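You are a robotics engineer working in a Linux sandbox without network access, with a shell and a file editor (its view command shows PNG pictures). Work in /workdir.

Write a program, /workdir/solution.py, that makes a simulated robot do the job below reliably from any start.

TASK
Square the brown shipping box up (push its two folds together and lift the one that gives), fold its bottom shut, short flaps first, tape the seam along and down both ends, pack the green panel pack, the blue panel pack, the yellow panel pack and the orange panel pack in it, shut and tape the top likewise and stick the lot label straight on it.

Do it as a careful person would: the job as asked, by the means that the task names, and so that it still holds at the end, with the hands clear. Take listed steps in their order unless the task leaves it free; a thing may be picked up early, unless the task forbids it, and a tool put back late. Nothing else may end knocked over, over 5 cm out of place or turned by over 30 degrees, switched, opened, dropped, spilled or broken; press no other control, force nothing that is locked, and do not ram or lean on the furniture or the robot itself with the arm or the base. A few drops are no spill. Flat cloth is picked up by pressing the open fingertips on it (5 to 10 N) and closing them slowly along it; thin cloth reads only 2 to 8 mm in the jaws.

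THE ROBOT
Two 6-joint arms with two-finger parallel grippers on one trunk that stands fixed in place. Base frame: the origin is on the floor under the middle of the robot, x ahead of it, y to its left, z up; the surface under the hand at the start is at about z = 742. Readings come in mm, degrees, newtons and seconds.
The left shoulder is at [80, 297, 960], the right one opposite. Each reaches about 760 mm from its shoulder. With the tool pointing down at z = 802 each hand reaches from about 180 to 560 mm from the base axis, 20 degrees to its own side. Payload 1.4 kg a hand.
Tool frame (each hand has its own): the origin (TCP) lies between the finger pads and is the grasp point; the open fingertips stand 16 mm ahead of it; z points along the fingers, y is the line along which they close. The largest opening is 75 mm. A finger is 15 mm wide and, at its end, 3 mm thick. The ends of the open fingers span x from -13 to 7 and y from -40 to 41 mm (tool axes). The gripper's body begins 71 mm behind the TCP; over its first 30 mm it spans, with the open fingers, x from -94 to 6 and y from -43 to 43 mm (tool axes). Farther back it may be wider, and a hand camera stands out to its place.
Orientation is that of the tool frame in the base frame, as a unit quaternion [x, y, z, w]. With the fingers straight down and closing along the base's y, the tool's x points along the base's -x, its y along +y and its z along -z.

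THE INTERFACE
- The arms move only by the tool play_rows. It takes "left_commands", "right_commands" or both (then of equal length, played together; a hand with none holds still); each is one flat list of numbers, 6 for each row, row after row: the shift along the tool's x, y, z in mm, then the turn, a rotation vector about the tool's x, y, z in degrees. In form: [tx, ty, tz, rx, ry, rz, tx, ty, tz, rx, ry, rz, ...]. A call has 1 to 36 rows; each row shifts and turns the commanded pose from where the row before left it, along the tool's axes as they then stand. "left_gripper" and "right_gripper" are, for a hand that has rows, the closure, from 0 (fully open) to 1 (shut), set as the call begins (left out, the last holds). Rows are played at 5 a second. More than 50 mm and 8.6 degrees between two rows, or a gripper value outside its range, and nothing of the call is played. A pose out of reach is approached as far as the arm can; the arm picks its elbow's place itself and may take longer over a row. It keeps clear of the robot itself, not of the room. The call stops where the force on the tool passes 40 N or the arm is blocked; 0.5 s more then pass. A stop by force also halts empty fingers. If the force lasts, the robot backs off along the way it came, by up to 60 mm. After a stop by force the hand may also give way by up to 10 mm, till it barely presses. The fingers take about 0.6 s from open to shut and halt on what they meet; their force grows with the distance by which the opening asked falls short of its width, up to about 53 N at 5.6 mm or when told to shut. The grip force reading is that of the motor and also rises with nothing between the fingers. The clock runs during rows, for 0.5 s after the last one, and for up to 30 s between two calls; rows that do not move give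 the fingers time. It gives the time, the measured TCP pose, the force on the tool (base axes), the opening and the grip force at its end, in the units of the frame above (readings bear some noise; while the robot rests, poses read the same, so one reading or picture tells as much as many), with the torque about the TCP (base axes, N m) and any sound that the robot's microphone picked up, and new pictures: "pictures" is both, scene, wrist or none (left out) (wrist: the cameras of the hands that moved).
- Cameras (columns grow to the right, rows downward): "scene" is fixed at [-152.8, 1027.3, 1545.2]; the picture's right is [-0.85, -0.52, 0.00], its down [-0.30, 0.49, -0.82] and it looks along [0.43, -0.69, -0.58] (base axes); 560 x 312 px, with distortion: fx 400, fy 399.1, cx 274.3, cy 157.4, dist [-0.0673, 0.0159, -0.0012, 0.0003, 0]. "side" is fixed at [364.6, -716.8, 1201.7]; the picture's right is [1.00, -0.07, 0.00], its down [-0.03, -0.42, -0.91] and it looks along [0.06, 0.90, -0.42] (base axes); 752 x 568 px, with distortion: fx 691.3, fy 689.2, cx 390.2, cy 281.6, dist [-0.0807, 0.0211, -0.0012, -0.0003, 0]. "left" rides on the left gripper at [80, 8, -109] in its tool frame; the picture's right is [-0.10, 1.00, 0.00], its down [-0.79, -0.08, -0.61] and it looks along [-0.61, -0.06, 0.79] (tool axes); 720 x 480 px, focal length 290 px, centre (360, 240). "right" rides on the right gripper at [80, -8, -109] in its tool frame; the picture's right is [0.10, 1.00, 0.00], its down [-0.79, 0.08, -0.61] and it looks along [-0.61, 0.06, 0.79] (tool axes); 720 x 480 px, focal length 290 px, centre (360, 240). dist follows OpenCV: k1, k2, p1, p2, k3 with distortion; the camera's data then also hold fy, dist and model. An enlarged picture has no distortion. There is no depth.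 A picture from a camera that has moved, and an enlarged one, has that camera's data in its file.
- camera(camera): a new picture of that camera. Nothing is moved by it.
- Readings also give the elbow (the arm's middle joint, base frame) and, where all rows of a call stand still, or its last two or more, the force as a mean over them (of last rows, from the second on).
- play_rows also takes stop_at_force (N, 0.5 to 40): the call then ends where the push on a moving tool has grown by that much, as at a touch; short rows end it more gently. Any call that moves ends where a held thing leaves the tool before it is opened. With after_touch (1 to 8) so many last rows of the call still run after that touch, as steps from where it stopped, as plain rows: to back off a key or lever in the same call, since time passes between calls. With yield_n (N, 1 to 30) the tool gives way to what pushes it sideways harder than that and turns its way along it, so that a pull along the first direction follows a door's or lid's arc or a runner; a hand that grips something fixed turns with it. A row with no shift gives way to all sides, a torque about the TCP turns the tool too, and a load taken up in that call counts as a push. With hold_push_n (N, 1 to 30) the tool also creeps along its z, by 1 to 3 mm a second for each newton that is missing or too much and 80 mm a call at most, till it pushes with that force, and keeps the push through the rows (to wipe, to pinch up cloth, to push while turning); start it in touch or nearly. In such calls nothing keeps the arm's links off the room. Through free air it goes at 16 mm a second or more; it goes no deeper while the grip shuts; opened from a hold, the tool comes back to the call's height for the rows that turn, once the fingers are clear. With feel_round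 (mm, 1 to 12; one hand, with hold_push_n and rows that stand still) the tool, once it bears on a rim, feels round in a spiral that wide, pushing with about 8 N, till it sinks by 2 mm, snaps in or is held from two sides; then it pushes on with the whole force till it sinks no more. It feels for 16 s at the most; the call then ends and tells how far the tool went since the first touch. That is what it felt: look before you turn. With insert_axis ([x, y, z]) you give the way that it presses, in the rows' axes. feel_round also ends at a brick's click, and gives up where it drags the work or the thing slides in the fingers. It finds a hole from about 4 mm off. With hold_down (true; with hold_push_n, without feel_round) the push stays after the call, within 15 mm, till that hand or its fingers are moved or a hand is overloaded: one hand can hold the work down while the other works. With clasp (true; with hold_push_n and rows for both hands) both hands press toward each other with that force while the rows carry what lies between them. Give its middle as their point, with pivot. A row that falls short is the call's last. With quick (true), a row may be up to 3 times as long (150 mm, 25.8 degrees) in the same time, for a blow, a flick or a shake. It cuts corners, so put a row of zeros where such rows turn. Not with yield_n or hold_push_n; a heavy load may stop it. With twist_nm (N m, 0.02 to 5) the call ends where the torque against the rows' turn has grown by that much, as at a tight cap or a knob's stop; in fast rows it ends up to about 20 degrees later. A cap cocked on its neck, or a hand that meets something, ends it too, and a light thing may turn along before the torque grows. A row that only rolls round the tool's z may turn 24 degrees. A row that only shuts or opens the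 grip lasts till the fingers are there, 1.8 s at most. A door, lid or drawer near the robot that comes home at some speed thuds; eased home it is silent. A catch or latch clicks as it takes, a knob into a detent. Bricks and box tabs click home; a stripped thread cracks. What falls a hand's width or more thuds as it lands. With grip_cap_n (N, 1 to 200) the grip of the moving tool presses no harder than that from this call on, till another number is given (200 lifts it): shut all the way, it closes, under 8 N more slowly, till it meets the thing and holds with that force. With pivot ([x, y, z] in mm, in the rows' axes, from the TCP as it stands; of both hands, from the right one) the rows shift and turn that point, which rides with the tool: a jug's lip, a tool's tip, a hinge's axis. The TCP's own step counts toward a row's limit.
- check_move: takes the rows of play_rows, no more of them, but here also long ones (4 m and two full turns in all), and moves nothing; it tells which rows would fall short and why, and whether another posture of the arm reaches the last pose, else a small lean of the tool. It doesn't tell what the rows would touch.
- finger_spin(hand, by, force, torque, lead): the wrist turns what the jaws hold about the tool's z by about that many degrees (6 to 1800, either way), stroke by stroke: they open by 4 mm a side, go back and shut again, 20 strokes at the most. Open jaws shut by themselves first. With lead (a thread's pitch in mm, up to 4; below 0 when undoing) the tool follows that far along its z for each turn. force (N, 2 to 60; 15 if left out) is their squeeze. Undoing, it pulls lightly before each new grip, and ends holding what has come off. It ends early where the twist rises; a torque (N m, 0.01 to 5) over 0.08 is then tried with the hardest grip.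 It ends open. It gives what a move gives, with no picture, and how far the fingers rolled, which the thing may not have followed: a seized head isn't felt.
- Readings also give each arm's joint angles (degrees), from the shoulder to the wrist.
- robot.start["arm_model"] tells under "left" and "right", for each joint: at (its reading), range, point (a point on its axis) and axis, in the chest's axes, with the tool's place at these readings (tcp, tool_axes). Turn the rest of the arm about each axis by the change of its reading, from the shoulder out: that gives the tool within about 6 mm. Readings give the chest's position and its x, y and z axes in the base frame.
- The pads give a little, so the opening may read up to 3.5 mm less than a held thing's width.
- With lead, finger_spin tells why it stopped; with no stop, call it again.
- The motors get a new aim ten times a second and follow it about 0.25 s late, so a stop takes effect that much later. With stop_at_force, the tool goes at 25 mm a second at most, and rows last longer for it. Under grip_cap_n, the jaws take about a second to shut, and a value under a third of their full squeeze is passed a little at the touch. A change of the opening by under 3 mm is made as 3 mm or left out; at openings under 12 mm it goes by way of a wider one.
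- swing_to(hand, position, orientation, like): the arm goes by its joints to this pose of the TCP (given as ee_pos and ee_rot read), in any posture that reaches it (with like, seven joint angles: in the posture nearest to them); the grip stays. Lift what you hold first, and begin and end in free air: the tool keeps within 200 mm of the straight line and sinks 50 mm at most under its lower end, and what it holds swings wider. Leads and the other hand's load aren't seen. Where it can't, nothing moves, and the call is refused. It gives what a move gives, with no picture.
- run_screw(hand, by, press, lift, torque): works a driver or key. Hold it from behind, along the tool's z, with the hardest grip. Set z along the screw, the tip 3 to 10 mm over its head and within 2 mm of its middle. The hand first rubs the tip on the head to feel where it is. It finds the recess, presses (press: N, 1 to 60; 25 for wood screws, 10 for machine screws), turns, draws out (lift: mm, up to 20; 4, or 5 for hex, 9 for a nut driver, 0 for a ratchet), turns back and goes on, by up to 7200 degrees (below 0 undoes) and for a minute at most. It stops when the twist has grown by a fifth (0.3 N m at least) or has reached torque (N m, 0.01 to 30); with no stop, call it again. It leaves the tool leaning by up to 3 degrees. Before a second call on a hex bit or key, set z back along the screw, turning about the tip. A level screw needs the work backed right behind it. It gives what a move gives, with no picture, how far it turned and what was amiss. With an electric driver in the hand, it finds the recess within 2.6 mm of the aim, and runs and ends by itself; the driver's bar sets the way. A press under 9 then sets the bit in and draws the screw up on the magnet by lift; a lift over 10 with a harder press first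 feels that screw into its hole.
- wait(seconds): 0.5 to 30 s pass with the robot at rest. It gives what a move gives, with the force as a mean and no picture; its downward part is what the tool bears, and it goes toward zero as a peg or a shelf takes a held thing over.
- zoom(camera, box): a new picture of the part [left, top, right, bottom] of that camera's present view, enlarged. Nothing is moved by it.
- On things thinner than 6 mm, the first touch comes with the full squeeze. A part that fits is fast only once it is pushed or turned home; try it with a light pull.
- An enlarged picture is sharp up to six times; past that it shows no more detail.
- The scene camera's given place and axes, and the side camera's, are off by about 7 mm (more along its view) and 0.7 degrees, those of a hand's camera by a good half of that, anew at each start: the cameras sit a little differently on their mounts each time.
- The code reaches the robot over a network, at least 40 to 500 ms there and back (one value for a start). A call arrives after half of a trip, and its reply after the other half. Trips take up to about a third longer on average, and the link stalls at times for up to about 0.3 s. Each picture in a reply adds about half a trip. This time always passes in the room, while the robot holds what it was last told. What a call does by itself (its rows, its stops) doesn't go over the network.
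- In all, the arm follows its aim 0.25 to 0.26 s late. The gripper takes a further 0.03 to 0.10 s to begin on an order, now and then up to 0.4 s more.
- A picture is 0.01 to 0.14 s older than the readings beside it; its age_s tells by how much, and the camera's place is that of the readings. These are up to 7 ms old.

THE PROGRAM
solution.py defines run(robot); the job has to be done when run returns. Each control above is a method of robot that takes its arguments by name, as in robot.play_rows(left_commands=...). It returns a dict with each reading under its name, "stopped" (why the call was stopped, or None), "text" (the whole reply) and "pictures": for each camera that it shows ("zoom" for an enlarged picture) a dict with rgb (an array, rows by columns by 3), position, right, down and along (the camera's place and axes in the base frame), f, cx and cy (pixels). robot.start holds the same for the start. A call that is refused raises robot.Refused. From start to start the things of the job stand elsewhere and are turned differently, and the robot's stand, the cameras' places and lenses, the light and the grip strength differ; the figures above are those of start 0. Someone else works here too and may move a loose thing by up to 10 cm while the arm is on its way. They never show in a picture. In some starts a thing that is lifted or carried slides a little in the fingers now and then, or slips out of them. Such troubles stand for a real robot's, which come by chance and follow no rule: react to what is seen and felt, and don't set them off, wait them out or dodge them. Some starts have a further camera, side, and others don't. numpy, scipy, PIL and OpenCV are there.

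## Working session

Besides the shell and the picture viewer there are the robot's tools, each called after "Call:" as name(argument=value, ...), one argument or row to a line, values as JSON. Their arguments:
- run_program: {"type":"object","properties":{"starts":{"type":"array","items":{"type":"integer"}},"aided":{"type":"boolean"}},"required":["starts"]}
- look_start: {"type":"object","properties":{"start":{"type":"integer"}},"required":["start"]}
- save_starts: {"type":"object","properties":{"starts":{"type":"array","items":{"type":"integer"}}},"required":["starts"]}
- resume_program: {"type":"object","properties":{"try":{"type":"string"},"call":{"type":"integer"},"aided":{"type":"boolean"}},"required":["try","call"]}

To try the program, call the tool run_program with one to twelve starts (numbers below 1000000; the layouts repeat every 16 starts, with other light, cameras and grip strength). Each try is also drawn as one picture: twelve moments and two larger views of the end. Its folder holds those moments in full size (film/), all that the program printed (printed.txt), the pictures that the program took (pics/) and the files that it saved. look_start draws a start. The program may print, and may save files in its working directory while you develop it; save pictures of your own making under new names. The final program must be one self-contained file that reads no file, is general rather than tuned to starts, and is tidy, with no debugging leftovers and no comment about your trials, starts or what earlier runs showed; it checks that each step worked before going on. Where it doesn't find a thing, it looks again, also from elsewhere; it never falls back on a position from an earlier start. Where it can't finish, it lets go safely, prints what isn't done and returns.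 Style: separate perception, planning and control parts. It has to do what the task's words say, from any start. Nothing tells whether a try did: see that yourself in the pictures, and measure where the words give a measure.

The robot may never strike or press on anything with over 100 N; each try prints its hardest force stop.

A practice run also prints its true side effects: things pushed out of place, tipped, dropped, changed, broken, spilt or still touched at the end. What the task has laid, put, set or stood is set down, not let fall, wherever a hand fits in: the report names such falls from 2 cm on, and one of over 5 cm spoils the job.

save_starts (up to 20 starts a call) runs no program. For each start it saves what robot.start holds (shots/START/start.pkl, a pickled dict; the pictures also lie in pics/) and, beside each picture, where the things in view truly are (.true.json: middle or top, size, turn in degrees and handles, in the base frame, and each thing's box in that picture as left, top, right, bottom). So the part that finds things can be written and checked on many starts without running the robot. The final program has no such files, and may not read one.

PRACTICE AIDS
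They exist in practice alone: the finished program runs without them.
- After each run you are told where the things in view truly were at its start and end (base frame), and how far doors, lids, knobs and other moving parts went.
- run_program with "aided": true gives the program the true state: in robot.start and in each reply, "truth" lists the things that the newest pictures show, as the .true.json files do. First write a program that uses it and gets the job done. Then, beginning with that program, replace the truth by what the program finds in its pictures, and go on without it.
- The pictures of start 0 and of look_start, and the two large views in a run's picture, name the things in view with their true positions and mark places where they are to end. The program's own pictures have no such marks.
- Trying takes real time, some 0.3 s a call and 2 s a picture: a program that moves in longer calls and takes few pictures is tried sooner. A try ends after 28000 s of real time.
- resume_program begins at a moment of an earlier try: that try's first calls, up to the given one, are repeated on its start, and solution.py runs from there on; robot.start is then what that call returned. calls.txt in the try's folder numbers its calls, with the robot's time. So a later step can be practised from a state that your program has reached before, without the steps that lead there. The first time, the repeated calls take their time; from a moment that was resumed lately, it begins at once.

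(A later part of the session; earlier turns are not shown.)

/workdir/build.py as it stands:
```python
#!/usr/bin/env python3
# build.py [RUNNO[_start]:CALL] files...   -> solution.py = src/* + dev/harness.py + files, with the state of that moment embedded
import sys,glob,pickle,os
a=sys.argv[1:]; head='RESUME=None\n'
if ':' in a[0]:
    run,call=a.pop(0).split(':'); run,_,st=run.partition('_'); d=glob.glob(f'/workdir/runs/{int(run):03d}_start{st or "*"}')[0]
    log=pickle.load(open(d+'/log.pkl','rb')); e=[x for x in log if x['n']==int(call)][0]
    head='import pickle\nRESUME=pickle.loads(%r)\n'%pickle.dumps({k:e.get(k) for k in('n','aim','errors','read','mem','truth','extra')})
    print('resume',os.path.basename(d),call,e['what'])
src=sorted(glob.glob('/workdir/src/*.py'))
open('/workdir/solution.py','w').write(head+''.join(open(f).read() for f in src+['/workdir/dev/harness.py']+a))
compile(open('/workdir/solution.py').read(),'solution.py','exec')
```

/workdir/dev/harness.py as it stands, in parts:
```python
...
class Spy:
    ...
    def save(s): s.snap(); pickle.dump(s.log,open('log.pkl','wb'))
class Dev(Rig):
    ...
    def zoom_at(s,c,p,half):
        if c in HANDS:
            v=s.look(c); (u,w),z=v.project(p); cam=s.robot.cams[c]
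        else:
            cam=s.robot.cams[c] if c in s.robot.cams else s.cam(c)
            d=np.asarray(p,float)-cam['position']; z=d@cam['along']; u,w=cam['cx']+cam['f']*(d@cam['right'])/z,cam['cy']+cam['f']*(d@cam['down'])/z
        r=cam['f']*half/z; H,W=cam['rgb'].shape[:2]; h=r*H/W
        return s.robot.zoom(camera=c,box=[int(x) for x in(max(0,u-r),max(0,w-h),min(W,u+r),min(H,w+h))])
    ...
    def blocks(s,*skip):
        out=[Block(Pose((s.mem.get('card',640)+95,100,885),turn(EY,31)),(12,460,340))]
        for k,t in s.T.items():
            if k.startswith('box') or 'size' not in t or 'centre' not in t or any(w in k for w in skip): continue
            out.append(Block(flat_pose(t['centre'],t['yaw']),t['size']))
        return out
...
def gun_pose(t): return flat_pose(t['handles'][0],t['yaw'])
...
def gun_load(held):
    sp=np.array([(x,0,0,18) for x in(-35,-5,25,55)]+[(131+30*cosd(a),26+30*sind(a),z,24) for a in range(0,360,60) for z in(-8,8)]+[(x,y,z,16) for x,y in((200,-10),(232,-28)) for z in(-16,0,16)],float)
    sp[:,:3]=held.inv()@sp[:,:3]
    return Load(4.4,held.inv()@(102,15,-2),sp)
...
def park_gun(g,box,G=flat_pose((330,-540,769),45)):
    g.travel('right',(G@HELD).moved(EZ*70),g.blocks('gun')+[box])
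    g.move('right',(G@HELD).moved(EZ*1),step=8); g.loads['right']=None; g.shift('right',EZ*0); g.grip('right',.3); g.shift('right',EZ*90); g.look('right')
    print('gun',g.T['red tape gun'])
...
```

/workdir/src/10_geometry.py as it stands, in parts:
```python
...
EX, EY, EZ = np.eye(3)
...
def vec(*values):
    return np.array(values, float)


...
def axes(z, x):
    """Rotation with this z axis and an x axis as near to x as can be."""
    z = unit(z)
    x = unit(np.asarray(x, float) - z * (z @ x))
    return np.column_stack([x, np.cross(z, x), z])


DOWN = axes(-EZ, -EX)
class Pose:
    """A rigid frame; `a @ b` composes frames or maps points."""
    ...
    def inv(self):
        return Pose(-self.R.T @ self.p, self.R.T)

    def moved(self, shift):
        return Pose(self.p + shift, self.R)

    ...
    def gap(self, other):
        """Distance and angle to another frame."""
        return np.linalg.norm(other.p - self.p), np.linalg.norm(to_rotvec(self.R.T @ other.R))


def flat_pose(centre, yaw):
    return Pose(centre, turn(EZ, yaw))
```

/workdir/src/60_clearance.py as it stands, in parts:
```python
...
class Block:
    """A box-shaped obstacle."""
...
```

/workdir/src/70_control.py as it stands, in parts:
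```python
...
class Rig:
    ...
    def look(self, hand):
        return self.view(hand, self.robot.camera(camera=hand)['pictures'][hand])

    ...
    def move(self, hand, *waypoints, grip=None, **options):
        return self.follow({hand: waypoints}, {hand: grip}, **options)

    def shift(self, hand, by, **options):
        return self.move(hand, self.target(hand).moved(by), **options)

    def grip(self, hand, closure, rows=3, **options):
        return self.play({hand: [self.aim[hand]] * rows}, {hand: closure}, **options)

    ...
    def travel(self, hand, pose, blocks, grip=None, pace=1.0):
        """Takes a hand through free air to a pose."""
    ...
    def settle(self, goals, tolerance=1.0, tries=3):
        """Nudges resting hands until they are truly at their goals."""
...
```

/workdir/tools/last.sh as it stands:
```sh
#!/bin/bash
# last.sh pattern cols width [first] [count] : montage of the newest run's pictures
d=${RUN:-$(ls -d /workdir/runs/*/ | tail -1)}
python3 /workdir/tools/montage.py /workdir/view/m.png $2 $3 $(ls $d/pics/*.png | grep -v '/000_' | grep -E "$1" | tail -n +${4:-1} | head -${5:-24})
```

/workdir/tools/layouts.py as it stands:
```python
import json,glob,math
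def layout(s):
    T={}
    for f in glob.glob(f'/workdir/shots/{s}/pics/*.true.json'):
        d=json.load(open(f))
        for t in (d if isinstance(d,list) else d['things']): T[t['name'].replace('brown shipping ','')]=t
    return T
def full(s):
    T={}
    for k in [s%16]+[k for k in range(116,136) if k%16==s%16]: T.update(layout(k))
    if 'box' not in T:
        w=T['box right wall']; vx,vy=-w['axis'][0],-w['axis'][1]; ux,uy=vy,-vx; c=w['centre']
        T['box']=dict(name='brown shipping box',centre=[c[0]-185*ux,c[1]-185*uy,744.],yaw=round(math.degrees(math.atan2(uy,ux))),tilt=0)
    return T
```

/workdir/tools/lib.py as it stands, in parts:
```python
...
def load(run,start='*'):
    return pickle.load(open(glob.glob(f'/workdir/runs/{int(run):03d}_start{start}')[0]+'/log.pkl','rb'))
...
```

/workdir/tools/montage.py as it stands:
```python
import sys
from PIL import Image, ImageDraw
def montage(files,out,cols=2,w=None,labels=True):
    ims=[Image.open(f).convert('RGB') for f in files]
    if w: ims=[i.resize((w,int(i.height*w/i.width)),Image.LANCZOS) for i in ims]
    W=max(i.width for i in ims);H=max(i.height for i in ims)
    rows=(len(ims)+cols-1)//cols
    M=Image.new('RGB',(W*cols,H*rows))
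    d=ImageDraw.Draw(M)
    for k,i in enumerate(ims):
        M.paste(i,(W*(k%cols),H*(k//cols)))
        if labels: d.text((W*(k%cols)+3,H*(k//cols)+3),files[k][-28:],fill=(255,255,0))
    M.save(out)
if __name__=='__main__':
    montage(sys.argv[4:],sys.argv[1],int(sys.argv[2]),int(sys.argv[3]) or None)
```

Call:
resume_program(
  try="053_start0",
  call=268,
  aided=true,
)

```text
start 0: the program ran to its end; ended at 648 s after 40 calls; force stops 0; side effects: lot gun is still touched; picture: runs/055_start0/film.png
truly, at the start (base frame, mm): brown shipping box middle [430.0, 105.0, 744.0], turned -94.0 degrees; green panel pack middle [298.0, 418.0, 760.0], turned -43.0 degrees; brown shipping box inside top [385.0, 108.0, 820.0], turned -94.0 degrees; blue panel pack middle [335.0, 299.0, 760.0], turned 27.0 degrees; yellow panel pack middle [322.0, -218.0, 761.0], turned -16.0 degrees; orange panel pack middle [494.0, -202.0, 760.0], turned 10.0 degrees; lot label middle [397.0, 425.0, 815.0], turned -84.0 degrees; brown shipping box back bottom flap middle [330.0, -38.0, 753.0], turned to 0.0 degrees (shut 90.0, open 0.0); brown shipping box right bottom flap middle [331.0, -73.0, 746.0], turned to -0.0 degrees (shut 90.0, open 0.0); brown shipping box back wall middle [418.0, -45.0, 753.0], turned to 178.0 degrees (shut 90.0, open 0.0); brown shipping box right wall middle [415.0, -80.0, 746.0], turned to 2.0 degrees (shut 90.0, open 0.0); brown shipping box front bottom flap middle [341.0, 112.0, 744.0], turned to 0.0 degrees (shut 90.0, open 0.0); brown shipping box left bottom flap middle [348.0, 147.0, 750.0], turned to 0.0 degrees (shut 90.0, open 0.0); brown shipping box left wall middle [433.0, 140.0, 750.0], turned to 2.0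 degrees (shut 90.0, open 0.0); brown shipping box back top flap middle [507.0, -52.0, 753.0], turned to 0.0 degrees (shut 90.0, open 0.0); label feeder middle [434.0, 429.0, 777.0], turned -84.0 degrees
truly, at the end (base frame, mm): brown shipping box middle [470.0, 1.0, 794.0], turned -56.0 degrees; blue panel pack middle [385.0, -52.0, 769.0], turned -56.0 degrees; orange panel pack middle [380.0, -46.0, 809.0], turned 123.0 degrees; lot label middle [397.0, 425.0, 815.0], turned -84.0 degrees; red tape gun middle [315.0, 86.0, 1028.0], turned -60.0 degrees; label feeder middle [434.0, 429.0, 777.0], turned -84.0 degrees; brown shipping box left top flap middle [366.0, 20.0, 841.0], turned to 90.0 degrees (shut 90.0, open 0.0); brown shipping box left wall middle [344.0, 52.0, 794.0], turned to 89.8 degrees (shut 90.0, open 0.0); brown shipping box back top flap middle [374.0, -63.0, 845.0], turned to 90.3 degrees (shut 90.0, open 0.0); brown shipping box front top flap middle [438.0, -20.0, 845.0], turned to 90.3 degrees (shut 90.0, open 0.0); brown shipping box back wall middle [342.0, -84.0, 794.0], turned to 90.2 degrees (shut 90.0, open 0.0); brown shipping box right top flap middle [447.0, -103.0, 841.0], turned to 90.0 degrees (shut 90.0, open 0.0); brown shipping box right wall middle [468.0, -135.0, 794.0], turned to 89.8 degrees (shut 90.0, open 0.0); brown shipping box right bottom flap middle [447.0, -103.0, 747.0], turned to 89.7 degrees (shut 90.0, open 0.0)
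truly, parts that move: brown shipping box back bottom flap turns from 90 (shut) to 0 (open) degrees: 0 at the start, 0 to 0 on the way, 0 at the end; brown shipping box right bottom flap turns from 90 (shut) to 0 (open) degrees: -0 at the start, -0 to 89.7 on the way, 89.7 at the end; brown shipping box back wall turns from 90 (shut) to 0 (open) degrees: 178 at the start, 90.2 to 178 on the way, 90.2 at the end; brown shipping box right wall turns from 90 (shut) to 0 (open) degrees: 2 at the start, 2 to 89.8 on the way, 89.8 at the end; brown shipping box front bottom flap turns from 90 (shut) to 0 (open) degrees: 0 at the start, 0 to 0 on the way, 0 at the end; brown shipping box left bottom flap turns from 90 (shut) to 0 (open) degrees: 0 at the start, 0 to 89.7 on the way, 89.7 at the end; brown shipping box left wall turns from 90 (shut) to 0 (open) degrees: 2 at the start, 2 to 89.8 on the way, 89.8 at the end; brown shipping box back top flap turns from 90 (shut) to 0 (open) degrees: 0 at the start, 0 to 90.3 on the way, 90.3 at the end
   -4.5  162.5  -12.9   86.5 -103.4] [  28.7   -4.1  162.5  -13.3   87.  -103.1]
t_force: [-1.0, -0.4, 0.3]
right_moment: [0.0, 0.0, -0.01]
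right_width: 0.0
right_grasp_force: 0.1
right_joint angles: [28.7, -4.1, 0.0, 162.5, -13.3, 87.0, -103.1]
right_elbow: [60.9, -300.0, 1222.9]
chest position: [-0.1, -0.1, 959.9]
chest axes: [[1.0, 0.0, 0.0], [0.0, 1.0, 0.0], [0.0, 0.0, 1.0]]
[273] t=565.3 over | l [367.1  16.1 935.9] lag[ 0.9 -1.2 -1. ] F[ 0.2  1.2 -0.1] w74.8 | r [ 357.9 -509.4  850.6] lag[ 0.2 -2.1 -1.5] F[-0.8  1.5 -0.2] w74.8
[-44.2  23.5 105.8  47.5  88.2  94.8] [-44.   22.8 106.5  47.1  88.1  94.8]
[274] t=566.1 resync | l [367.2  16.1 935.9] lag[ 0.8 -1.2 -1. ] F[-0.9  0.2 -0.7] w74.8 | r [ 358.  -509.1  849.8] lag[ 0.  -2.3 -0.7] F[ 0.4  1.3 -0.8] w74.8
[-44.2  23.5 105.8  47.5  88.2  94.8] [-43.9  22.9 106.5  47.   88.1  94.8]
   [282] lifted gun [381.0, -469.0, 947.0] 44.0 1 [[326.0, -546.0, 948.0]] expected [ 378.6 -467.3  946.1] [ 323.9 -544.7  946.7] []
left 17.429726042181947 -40 [-1.6 -8.4 -5.1] [ 1.   5.  -8.6]
   [285] held bB90 fB90 lB90 rB90 bT90 fT90 lT90 rT90 bw90 lw90 rw90 [470.0, 1.0, 794.0] -56.0 90
  SOUND 287 heard: rip
[287] press roller [125.8   1.4 -53. ] phi 9.8 F [ 5.6  0.4 -4.5] [-2.5  0.3 15.4]
  SOUND 288 heard: snap, rip
[288] up roller [127.7  -1.6 -14.1] phi 9.7 F [ 0.9  0.1 -6. ] [-2.2  0.  13. ]
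  SOUND 289 heard: rip
[289] corner roller [104.    1.   13.9] phi 9.8 F [ 0.8 -0.2 -0.4] [-1.6 -0.9 13.4]
  SOUND 290 heard: rip, rip
[290] top roller [49.9  1.1 14.5] phi 4.6 F [0.6 0.9 2.2] [-1.8  0.  13.4]
   [291]  bB90 fB90 lB90 rB90 bT90 fT90 lT90 rT90 bw90 lw90 rw90 [470.0, 1.0, 794.0] -56.0 90
  SOUND 295 heard: rip, rip, rip, rip, rip
[296] end roller [-98.9   0.9  16.1] phi -38.2 F [ 1.2 -0.5 -3.2] [ 1.1 -0.5 15.1]
   [297]  bB90 fB90 lB90 rB90 bT90 fT90 lT90 rT90 bw90 lw90 rw90 [470.0, 1.0, 794.0] -56.0 90
  SOUND 298 heard: rip
[298] edge roller [-119.9   -0.4   -7.8] phi -48.4 F [-4.2  0.2 -4.3] [ 0.1  0.2 13.5]
  SOUND 299 heard: rip, snap, rip
[299] down roller [-119.7   -0.8  -49.4] phi -48.6 F [-4.1 -0.  -2.4] [ 0.1 -0.7 14.1]
   [300]  bB90 fB90 lB90 rB90 bT90 fT90 lT90 rT90 bw90 lw90 rw90 [470.0, 1.0, 794.0] -56.0 90
  SOUND 301 heard: snap
[301] cut roller [-119.6   -1.8  -54.7] phi -41.2 F [-4.9  1.4 -5.1] [ 0.4 -0.4 14.9]
[302] away roller [-148.8    0.2  -51.5] phi -35.1 F [ 0.2  0.1 -4.7] [-0.   0.1 14.3]
   [308]  bB90 fB90 lB90 rB90 bT90 fT90 lT90 rT90 bw90 lw90 rw90 [470.0, 1.0, 794.0] -56.0 90
```

```bash
cd /workdir; ls runs/055_start0/pics | grep png | tail -12; tools/last.sh 'zoom|side' 2 700 3 4
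```

```text
330_side.png
344_right.png
348_side.png
354_side.png
361_side.png
364_side.png
371_scene.png
372_zoom.png
373_zoom.png
```

View /workdir/view/m.png

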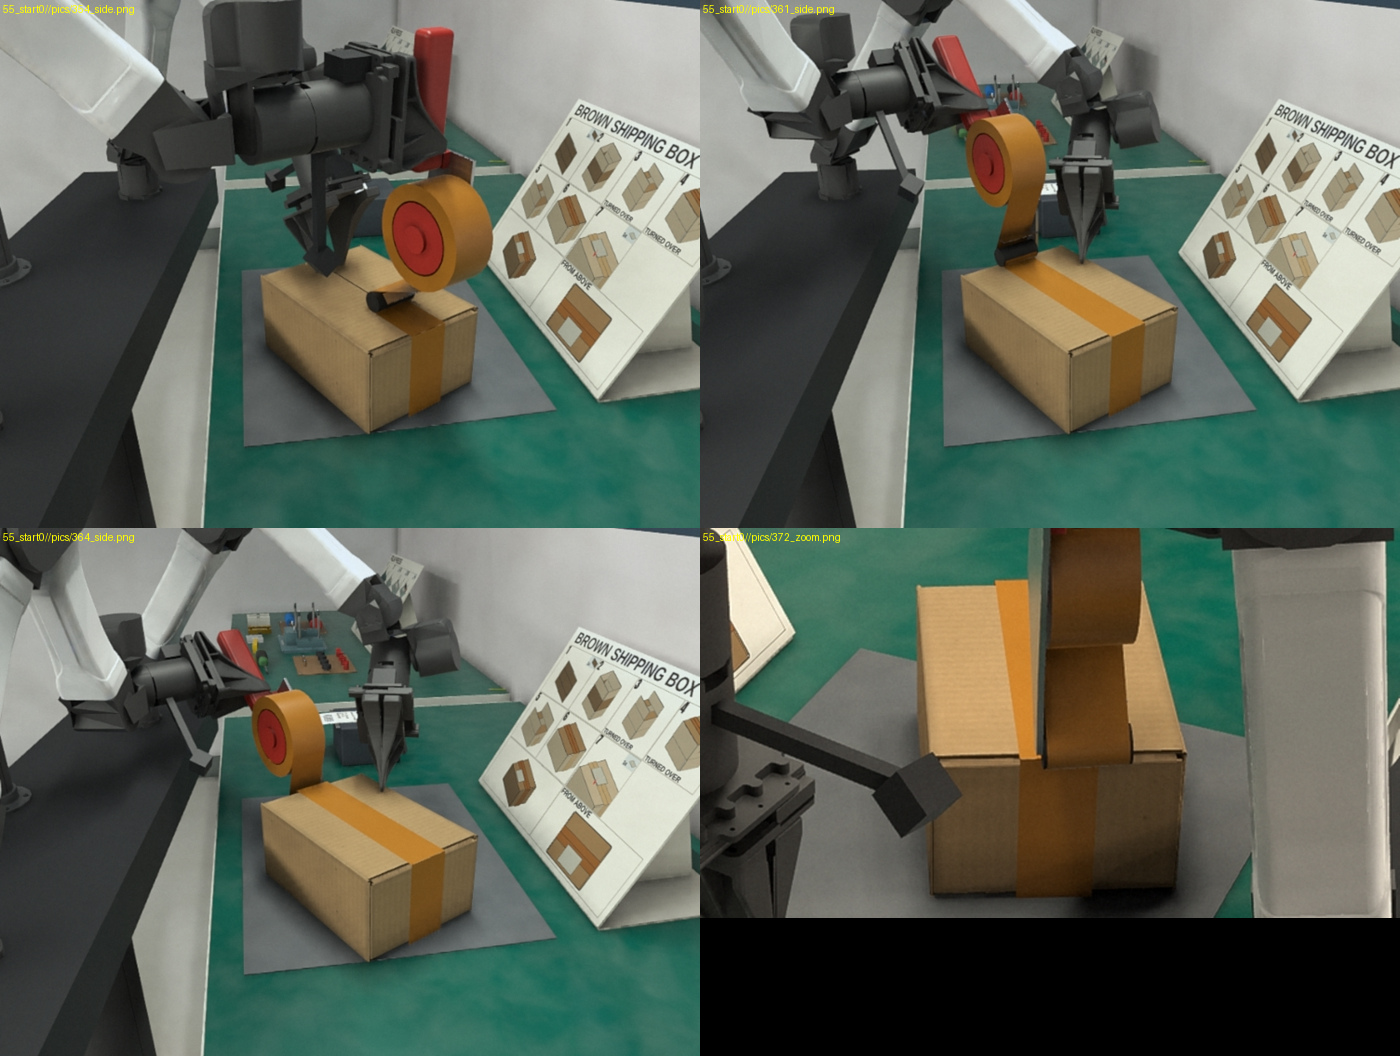

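```bash
cd /workdir; python3 -c "
from PIL import Image
a=Image.open('runs/055_start0/pics/373_zoom.png'); print(a.size); b=Image.open('runs/046_start0/pics/'+sorted(__import__('os').listdir('runs/046_start0/pics'))[-1]) 
W=Image.new('RGB',(a.width*2,a.height)); W.paste(a,(0,0)); W.paste(b,(a.width,0)); W.save('view/m.png')"; cat runs/046_start0/printed.txt | cut -c1-150 | head -40
```

```text
(752, 567)
left 20.036111762777665 40 [ 0.1 -8.1 -5.9] [-9.5  1.8 -2.6]
   [103] held bB90 fB90 lB90 rB90 bT3 fT0 lT-0 rT0 bw90 lw90 rw90 [363.0, -47.0, 868.0] -30.0 90
[105] press roller [126.1   0.8 -55. ] phi 9.2 F [ 5.8 -0.  -4.2] [-1.5 -0.2 14.9]
  SOUND 106 heard: rip
[106] up roller [126.9  -1.1 -14.8] phi 9.3 F [ 0.1  0.3 -4.3] [-1.3 -0.7 13.2]
  SOUND 107 heard: rip
[107] corner roller [101.3  -0.3  12.4] phi 9.4 F [0.6 0.3 0.5] [-0.7 -0.2 12.8]
  SOUND 108 heard: rip, rip
[108] top roller [49.4  1.2 12.9] phi 4.0 F [1.  0.5 2.7] [-0.7 -1.4 12.6]
   [109]  bB90 fB90 lB90 rB90 bT3 fT-1 lT-0 rT0 bw90 lw90 rw90 [363.0, -48.0, 868.0] -30.0 90
  SOUND 113 heard: rip, rip, rip, rip, rip
[114] end roller [-99.8   1.2  15.8] phi -38.9 F [ 0.8 -1.5 -5.5] [-1.2 -0.5  9.3]
   [115]  bB90 fB90 lB90 rB90 bT2 fT-1 lT-0 rT0 bw90 lw90 rw90 [362.0, -48.0, 868.0] -30.0 90
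  SOUND 116 heard: rip
[116] edge roller [-116.2   -2.4   -7.4] phi -49.8 F [-3.4 -0.8 -3.8] [ 1.6 -0.9  6.8]
  SOUND 117 heard: rip
[117] down roller [-115.8   -2.5  -49.7] phi -49.8 F [-3.  -0.4 -1.8] [ 0.1 -0.5  8.6]
   [119]  bB90 fB90 lB90 rB90 bT2 fT-1 lT-0 rT0 bw90 lw90 rw90 [368.0, -52.0, 868.0] -29.0 90
  SOUND 120 heard: snap
[120] cut roller [-115.6   -0.5  -52.5] phi -42.3 F [-2.6  0.2 -4. ] [-0.  -0.7  8.2]
[121] away roller [-149.7    1.9  -52.4] phi -35.6 F [ 0.8  1.5 -4.3] [ 0.5 -0.3  9.2]
   [126]  bB90 fB90 lB90 rB90 bT2 fT-1 lT-0 rT0 bw90 lw90 rw90 [368.0, -52.0, 868.0] -29.0 90
```

View /workdir/view/m.png

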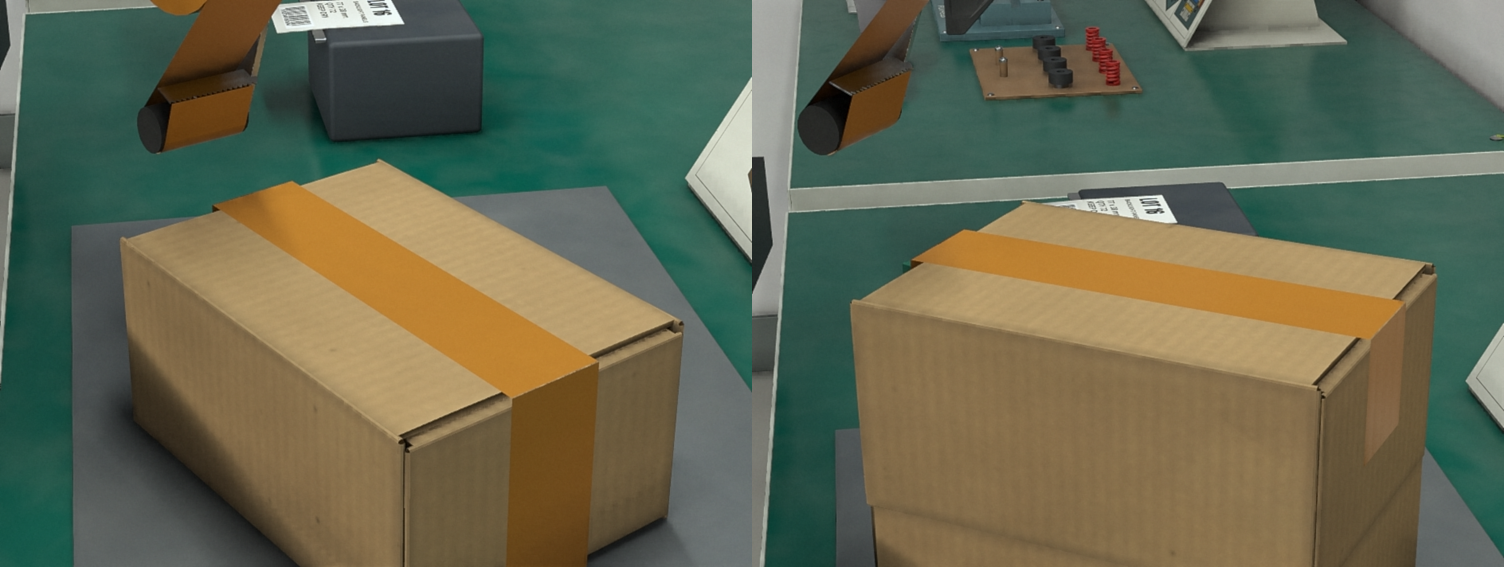

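```bash
cd /workdir
cat > /tmp/a.py <<'E'
exec(open('/workdir/tools/lib.py').read())
from layouts import full
log=load(55); T=log[-1]['truth']; print(log[-1]['n'])
for k in T:
    if 'label' in k: print(T[k])
for s in range(116,132):
    t=full(s); L=[v for k,v in t.items() if 'lot label' in k][0]; F=[v for k,v in t.items() if 'feeder' in k][0]
    print(s%16,L['centre'],L['yaw'],L.get('size'),L.get('handles'),F['centre'],F['yaw'],flat_pose(F['centre'],F['yaw']).inv()@vec(*L['centre']))
E
PYTHONPATH=tools python3 /tmp/a.py; ls view | head -50
```

```text
kin_007_start0.pkl
kin_007_start5.pkl
m.png
m2.png
sfm_007_start0.pkl
sfm_007_start5.pklTraceback (most recent call last):
  File "/tmp/a.py", line 1, in <module>
    exec(open('/workdir/tools/lib.py').read())
    ~~~~^^^^^^^^^^^^^^^^^^^^^^^^^^^^^^^^^^^^^^
  File "<string>", line 4, in <module>
  File "/workdir/src/10_geometry.py", line 4, in <module>
    import cv2
ModuleNotFoundError: No module named 'cv2'
```

```bash
cd /workdir; echo $PYTHONPATH; sed -i "1a sys.path.insert(0,'/workdir/tools')" /tmp/a.py; python3 /tmp/a.py
```

```text
308
{'name': 'lot label', 'centre': [397.0, 425.0, 815.0], 'size': [60.0, 90.0, 0.0], 'yaw': -84.0, 'tilt': 0, 'foot_top_z': [814.0, 816.0]}
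{'name': 'label feeder', 'centre': [434.0, 429.0, 777.0], 'size': [120.0, 118.0, 75.0], 'yaw': -84.0, 'tilt': 0, 'foot_top_z': [740.0, 815.0]}
4 [433.0, 298.0, 815.0] -97.0 [60.0, 90.0, 0.0] None [471.0, 294.0, 777.0] -97.0 [  0.7 -38.2  38. ]
5 [458.0, 355.0, 815.0] -66.0 [60.0, 90.0, 0.0] None [493.0, 371.0, 777.0] -66.0 [  0.4 -38.5  38. ]
6 [567.0, 248.0, 815.0] -66.0 [60.0, 90.0, 0.0] None [602.0, 263.0, 777.0] -66.0 [ -0.5 -38.1  38. ]
7 [493.0, 214.0, 815.0] -74.0 [60.0, 90.0, 0.0] None [529.0, 224.0, 777.0] -74.0 [ -0.3 -37.4  38. ]
8 [460.0, 295.0, 815.0] -57.0 [60.0, 90.0, 0.0] None [492.0, 315.0, 777.0] -57.0 [ -0.7 -37.7  38. ]
9 [366.0, 445.0, 815.0] -122.0 [60.0, 90.0, 0.0] None [398.0, 425.0, 777.0] -122.0 [ -0.  -37.7  38. ]
10 [537.0, 397.0, 815.0] -48.0 [60.0, 90.0, 0.0] None [565.0, 422.0, 777.0] -48.0 [ -0.2 -37.5  38. ]Traceback (most recent call last):
  File "/tmp/a.py", line 8, in <module>
    t=full(s); L=[v for k,v in t.items() if 'lot label' in k][0]; F=[v for k,v in t.items() if 'feeder' in k][0]
                                                                    ~~~~~~~~~~~~~~~~~~~~~~~~~~~~~~~~~~~~~~~~~^^^
IndexError: list index out of range
```

```bash
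cd /workdir; cat > dev/e36.py <<'E'
def main(g):
    B=flat_pose((406,-41.5,844),-56); shut=Block(Pose(B.p-EZ*50,B.R),(230,160,104))
    park_gun(g,shut)
    G=gun_pose(g.T['red tape gun']) if type(g.robot.r).__name__!='Mock' else flat_pose((325,-542,769),44); held=Pose((15,-1,0),DOWN)
    g.travel('right',(G@held).moved(EZ*80),g.blocks('pack')+[shut],grip=0)
    g.move('right',G@held,step=15); g.settle({'right':G@held}); g.grip('right',1); g.loads['right']=gun_load(held); g.shift('right',EZ*50,step=8)
    G=flat_pose((361,-359,769),6)
    g.move('right',(G@held).moved(EZ*50),step=20); g.move('right',(G@held).moved(EZ*1),step=8); g.loads['right']=None; g.shift('right',EZ*0); g.grip('right',.3); g.shift('right',EZ*90); g.look('right')
    print(g.T['red tape gun'])
    L=flat_pose((397,425,815),-84); Y=L.R[:,1]
    g.travel('left',Pose(L.p+EZ*70-Y*60,axes(-EZ,-Y)),g.blocks('pack')+[shut],grip=0); g.zoom_at('left',L.p,80)
    g.travel('left',Pose(L.p+EZ*0-Y*110+L.R[:,0]*40,axes(-EZ+Y*.8,-Y)),g.blocks('pack')+[shut],grip=0); g.zoom_at('left',L.p-Y*25,70)
    g.zoom_at('side',L.p,70); g.zoom_at('scene',L.p,80)
    g.travel('left',Pose((430,130,960),axes(-EZ+EX,-EX)),g.blocks('pack')+[shut],grip=0); g.zoom_at('left',vec(700,60,860),200)
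E
./build.py 55:308 dev/e36.py; tools/dry.py 128 | grep -E 'UNR|EXC|dry'
```

```text
resume 055_start0 308 zoom
EXC Failure('no free way for the left arm') ['run:840', 'main:1033', 'travel:742', 'find_route:568']
dry time 685
```

Call:
resume_program(
  try="055_start0",
  call=308,
  aided=true,
)

```text
start 0: the program ran to its end; ended at 694 s after 32 calls; force stops 1, the hardest at 71 N; side effects: none; picture: runs/056_start0/film.png
truly, at the start (base frame, mm): brown shipping box middle [430.0, 105.0, 744.0], turned -94.0 degrees; green panel pack middle [298.0, 418.0, 760.0], turned -43.0 degrees; brown shipping box inside top [385.0, 108.0, 820.0], turned -94.0 degrees; blue panel pack middle [335.0, 299.0, 760.0], turned 27.0 degrees; yellow panel pack middle [322.0, -218.0, 761.0], turned -16.0 degrees; orange panel pack middle [494.0, -202.0, 760.0], turned 10.0 degrees; lot label middle [397.0, 425.0, 815.0], turned -84.0 degrees; brown shipping box back bottom flap middle [330.0, -38.0, 753.0], turned to 0.0 degrees (shut 90.0, open 0.0); brown shipping box right bottom flap middle [331.0, -73.0, 746.0], turned to -0.0 degrees (shut 90.0, open 0.0); brown shipping box back wall middle [418.0, -45.0, 753.0], turned to 178.0 degrees (shut 90.0, open 0.0); brown shipping box right wall middle [415.0, -80.0, 746.0], turned to 2.0 degrees (shut 90.0, open 0.0); brown shipping box front bottom flap middle [341.0, 112.0, 744.0], turned to 0.0 degrees (shut 90.0, open 0.0); brown shipping box left bottom flap middle [348.0, 147.0, 750.0], turned to 0.0 degrees (shut 90.0, open 0.0); brown shipping box left wall middle [433.0, 140.0, 750.0], turned to 2.0 degrees (shut 90.0, open 0.0); brown shipping box back top flap middle [507.0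, -52.0, 753.0], turned to 0.0 degrees (shut 90.0, open 0.0); label feeder middle [434.0, 429.0, 777.0], turned -84.0 degrees
truly, at the end (base frame, mm): brown shipping box middle [470.0, 1.0, 794.0], turned -56.0 degrees; lot label middle [397.0, 425.0, 815.0], turned -84.0 degrees; red tape gun middle [448.0, -335.0, 769.0], turned 6.0 degrees; brown shipping box left top flap middle [366.0, 20.0, 841.0], turned to 90.0 degrees (shut 90.0, open 0.0); brown shipping box front top flap middle [438.0, -20.0, 845.0], turned to 90.3 degrees (shut 90.0, open 0.0); brown shipping box left wall middle [344.0, 52.0, 794.0], turned to 89.8 degrees (shut 90.0, open 0.0); brown shipping box back top flap middle [374.0, -63.0, 845.0], turned to 90.3 degrees (shut 90.0, open 0.0); brown shipping box right wall middle [468.0, -135.0, 794.0], turned to 89.8 degrees (shut 90.0, open 0.0); brown shipping box right top flap middle [447.0, -103.0, 841.0], turned to 90.0 degrees (shut 90.0, open 0.0); brown shipping box back wall middle [342.0, -84.0, 794.0], turned to 90.2 degrees (shut 90.0, open 0.0); boxing leaflet middle [743.0, 81.0, 873.0], turned -84.0 degrees; label feeder middle [434.0, 429.0, 777.0], turned -84.0 degrees
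truly, parts that move: brown shipping box back bottom flap turns from 90 (shut) to 0 (open) degrees: 0 at the start, 0 to 0 on the way, 0 at the end; brown shipping box right bottom flap turns from 90 (shut) to 0 (open) degrees: -0 at the start, -0 to 89.7 on the way, 89.7 at the end; brown shipping box back wall turns from 90 (shut) to 0 (open) degrees: 178 at the start, 90.2 to 178 on the way, 90.2 at the end; brown shipping box right wall turns from 90 (shut) to 0 (open) degrees: 2 at the start, 2 to 89.8 on the way, 89.8 at the end; brown shipping box front bottom flap turns from 90 (shut) to 0 (open) degrees: 0 at the start, 0 to 0 on the way, 0 at the end; brown shipping box left bottom flap turns from 90 (shut) to 0 (open) degrees: 0 at the start, 0 to 0 on the way, 0 at the end; brown shipping box left wall turns from 90 (shut) to 0 (open) degrees: 2 at the start, 2 to 89.8 on the way, 89.8 at the end; brown shipping box back top flap turns from 90 (shut) to 0 (open) degrees: 0 at the start, 0 to 90.3 on the way, 90.3 at the end
gun {'name': 'red tape gun', 'centre': [404.0, -417.0, 769.0], 'size': [307.0, 125.0, 58.0], 'yaw': 43.0, 'tilt': 0, 'foot_top_z': [740.0, 798.0], 'handles': [[348.0, -494.0, 769.0]]}
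  STOP 318 stopped in row 2 (right hand): the force on the tool passed its limit at 71 N (the readings are from after the
{'name': 'red tape gun', 'centre': [448.0, -335.0, 769.0], 'size': [307.0, 125.0, 58.0], 'yaw': 6.0, 'tilt': 0, 'foot_top_z': [740.0, 798.0], 'handles': [[357.0, -362.0, 769.0]]}
```

```bash
cd /workdir; tools/last.sh 'zoom' 3 620
```

```text
(no output)
```

View /workdir/view/m.png

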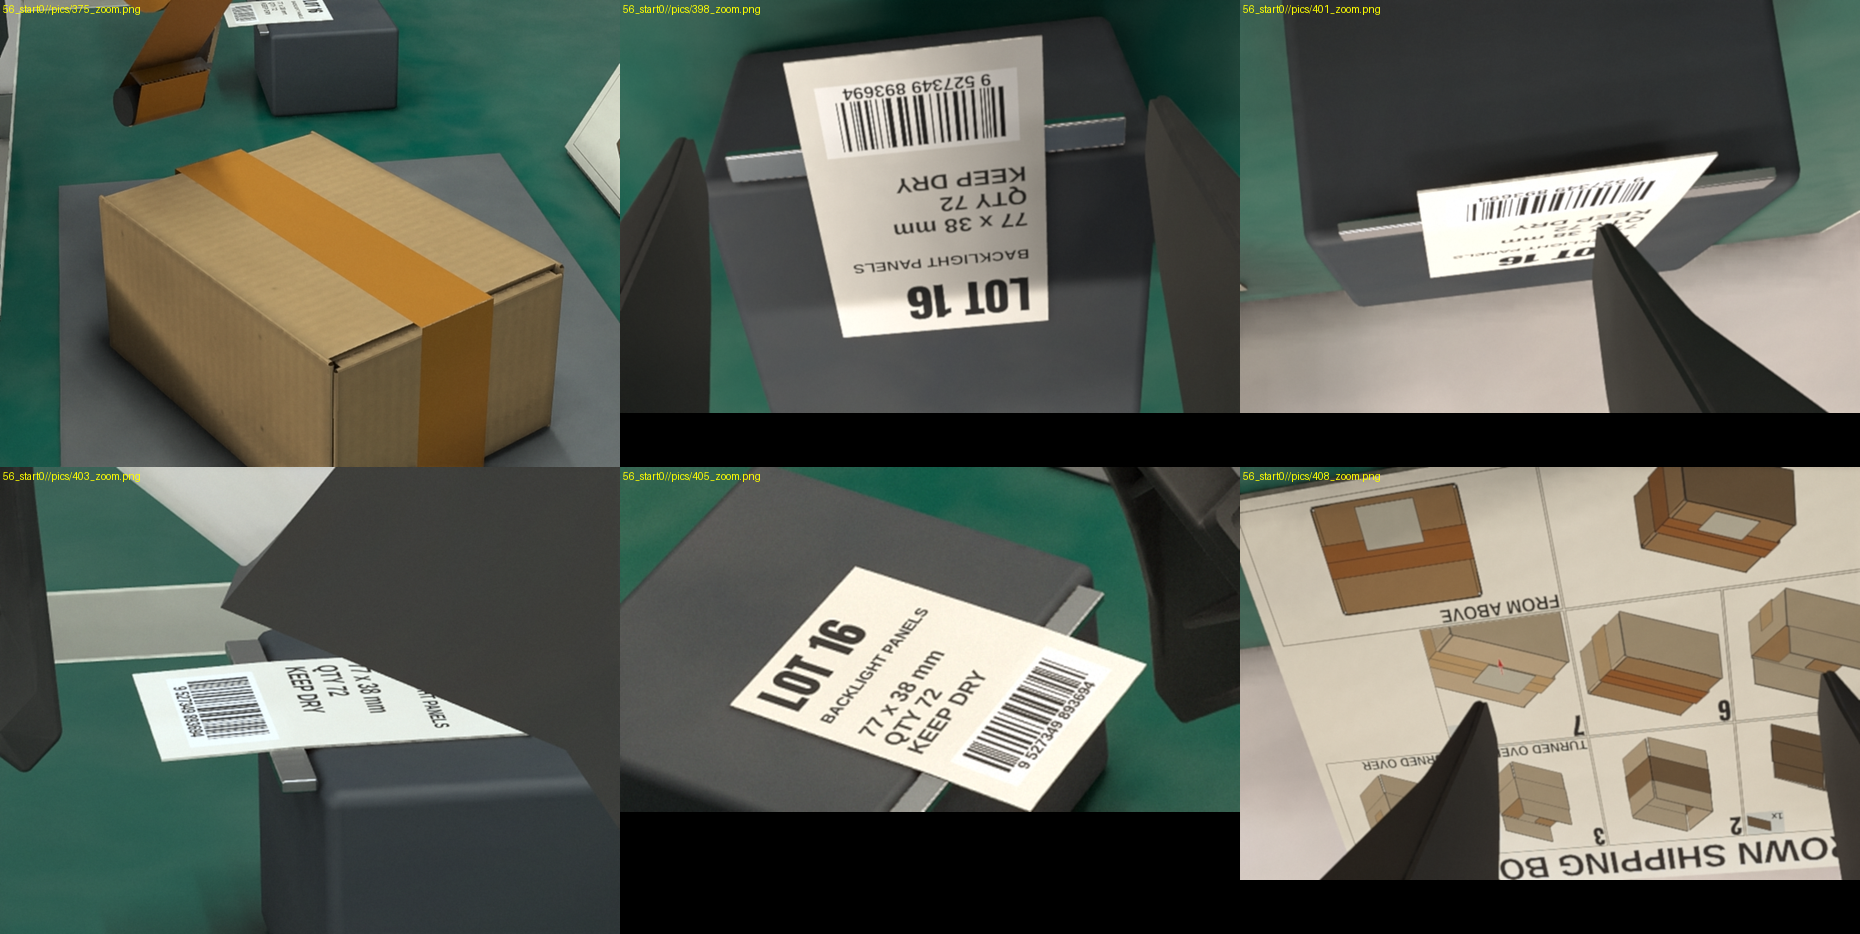

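```bash
cd /workdir; cat > /tmp/a.py <<'E'
exec(open('/workdir/tools/lib.py').read())
log=load(56)
for e in log:
    if e['n']<=326 and 'right_ee_pos' in e:
        p=Pose(*e['aim']['right']); m=Pose(e['right_ee_pos'],Rotation.from_quat(e['right_ee_rot']).as_matrix()); t=e['truth']['red tape gun']
        print(e['n'],e['what'],m.p,p.p,np.array(p.gap(m)),e['right_force'],e['right_width'],t['handles'],t['yaw'],t['tilt'],(e.get('stopped') or '')[:60], 'OOR' if 'out of reach' in e.get('text','') else '')
E
python3 /tmp/a.py
```

```text
308 start [ 290.2  117.  1079.6] [ 290.2  116.5 1077.6] [2.1 0.8] [0.0, 1.1, -5.1] 21.8 [[288.0, 130.0, 1108.0]] -60.0 88  
309 play_rows [ 378.2 -477.6  805.9] [ 373.  -517.   857.2] [64.9  6.8] [-2.3, 1.9, -2.4] 21.8 [[346.0, -499.0, 795.0]] 44.0 8  
310 play_rows [ 379.7 -473.6  771.5] [ 373.8 -517.7  787.6] [47.4  7. ] [-9.2, -0.6, 19.8] 21.8 [[346.0, -496.0, 764.0]] 43.0 7  
311 play_rows [ 379.6 -474.1  770.6] [ 364.  -519.5  776.2] [48.4  8.7] [-9.2, -0.9, 23.7] 21.8 [[346.0, -496.0, 764.0]] 43.0 7  
312 play_rows [ 379.9 -469.7  761.5] [ 364.  -519.5  776.2] [54.3  9.4] [-7.2, -1.3, 19.2] 52.3 [[348.0, -494.0, 769.0]] 43.0 0  
313 play_rows [ 376.6 -477.9  823.3] [ 364.  -519.6  866. ] [60.9  9.6] [-0.7, 1.3, -0.2] 52.8 [[348.0, -494.0, 769.0]] 43.0 0  
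315 play_rows [ 371.3 -445.7  813.7] [ 359.2 -489.   851.3] [58.6  9.9] [-1.7, 1.8, -1.1] 74.8 [[348.0, -494.0, 769.0]] 43.0 0  
316 play_rows [ 372.9 -438.2  768.7] [ 359.2 -489.   771.5] [52.7  9.2] [-4.7, -1.5, 19.5] 75.0 [[348.0, -493.0, 769.0]] 43.0 0  
317 play_rows [ 367.3 -448.8  761.2] [ 345.8 -542.7  774.7] [97.3 17. ] [-4.3, 12.1, 21.7] 74.4 [[347.0, -493.0, 769.0]] 43.0 0  
318 play_rows [ 362.8 -465.1  760. ] [ 362.8 -465.1  760. ] [0. 0.] [1.2, -0.4, 0.7] 74.8 [[348.0, -494.0, 769.0]] 43.0 0 stopped in row 2 (right hand): the force on the tool passed  
319 play_rows [ 358.7 -489.4  766.7] [ 359.7 -489.1  771.6] [5.  0.7] [-0.3, -0.9, 0.0] 74.8 [[348.0, -494.0, 769.0]] 43.0 0  
320 play_rows [ 357.9 -489.4  766.5] [ 359.7 -489.1  771.6] [5.4 0.8] [0.9, 0.0, 1.8] 21.8 [[348.0, -494.0, 769.0]] 43.0 0  
321 play_rows [ 360.  -491.5  817.4] [ 368.  -489.1  830.1] [15.2  2.6] [3.7, -1.6, -5.3] 21.8 [[349.0, -497.0, 819.0]] 43.0 1  
322 play_rows [ 375.4 -362.1  815.5] [ 390.1 -358.5  829.9] [20.9  3.4] [-1.5, -0.3, -3.9] 21.8 [[358.0, -363.0, 819.0]] 6.0 1  
323 play_rows [ 377.8 -362.3  770.4] [ 391.  -358.7  780.4] [17.  3.] [-0.4, 0.2, -2.9] 21.8 [[360.0, -363.0, 774.0]] 6.0 1  
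324 play_rows [ 373.9 -363.   766.5] [ 377.3 -358.6  772. ] [7.8 1.4] [1.8, 0.0, -0.5] 21.8 [[357.0, -362.0, 770.0]] 6.0 1  
325 play_rows [ 373.9 -362.8  766.2] [ 377.3 -358.6  772. ] [7.9 1.3] [0.0, -0.1, -0.1] 52.8 [[357.0, -362.0, 769.0]] 6.0 0  
326 play_rows [ 373.  -360.6  853.9] [ 377.3 -358.6  861.7] [9.2 1.3] [-0.2, -1.0, -1.5] 52.8 [[357.0, -362.0, 769.0]] 6.0 0  
```

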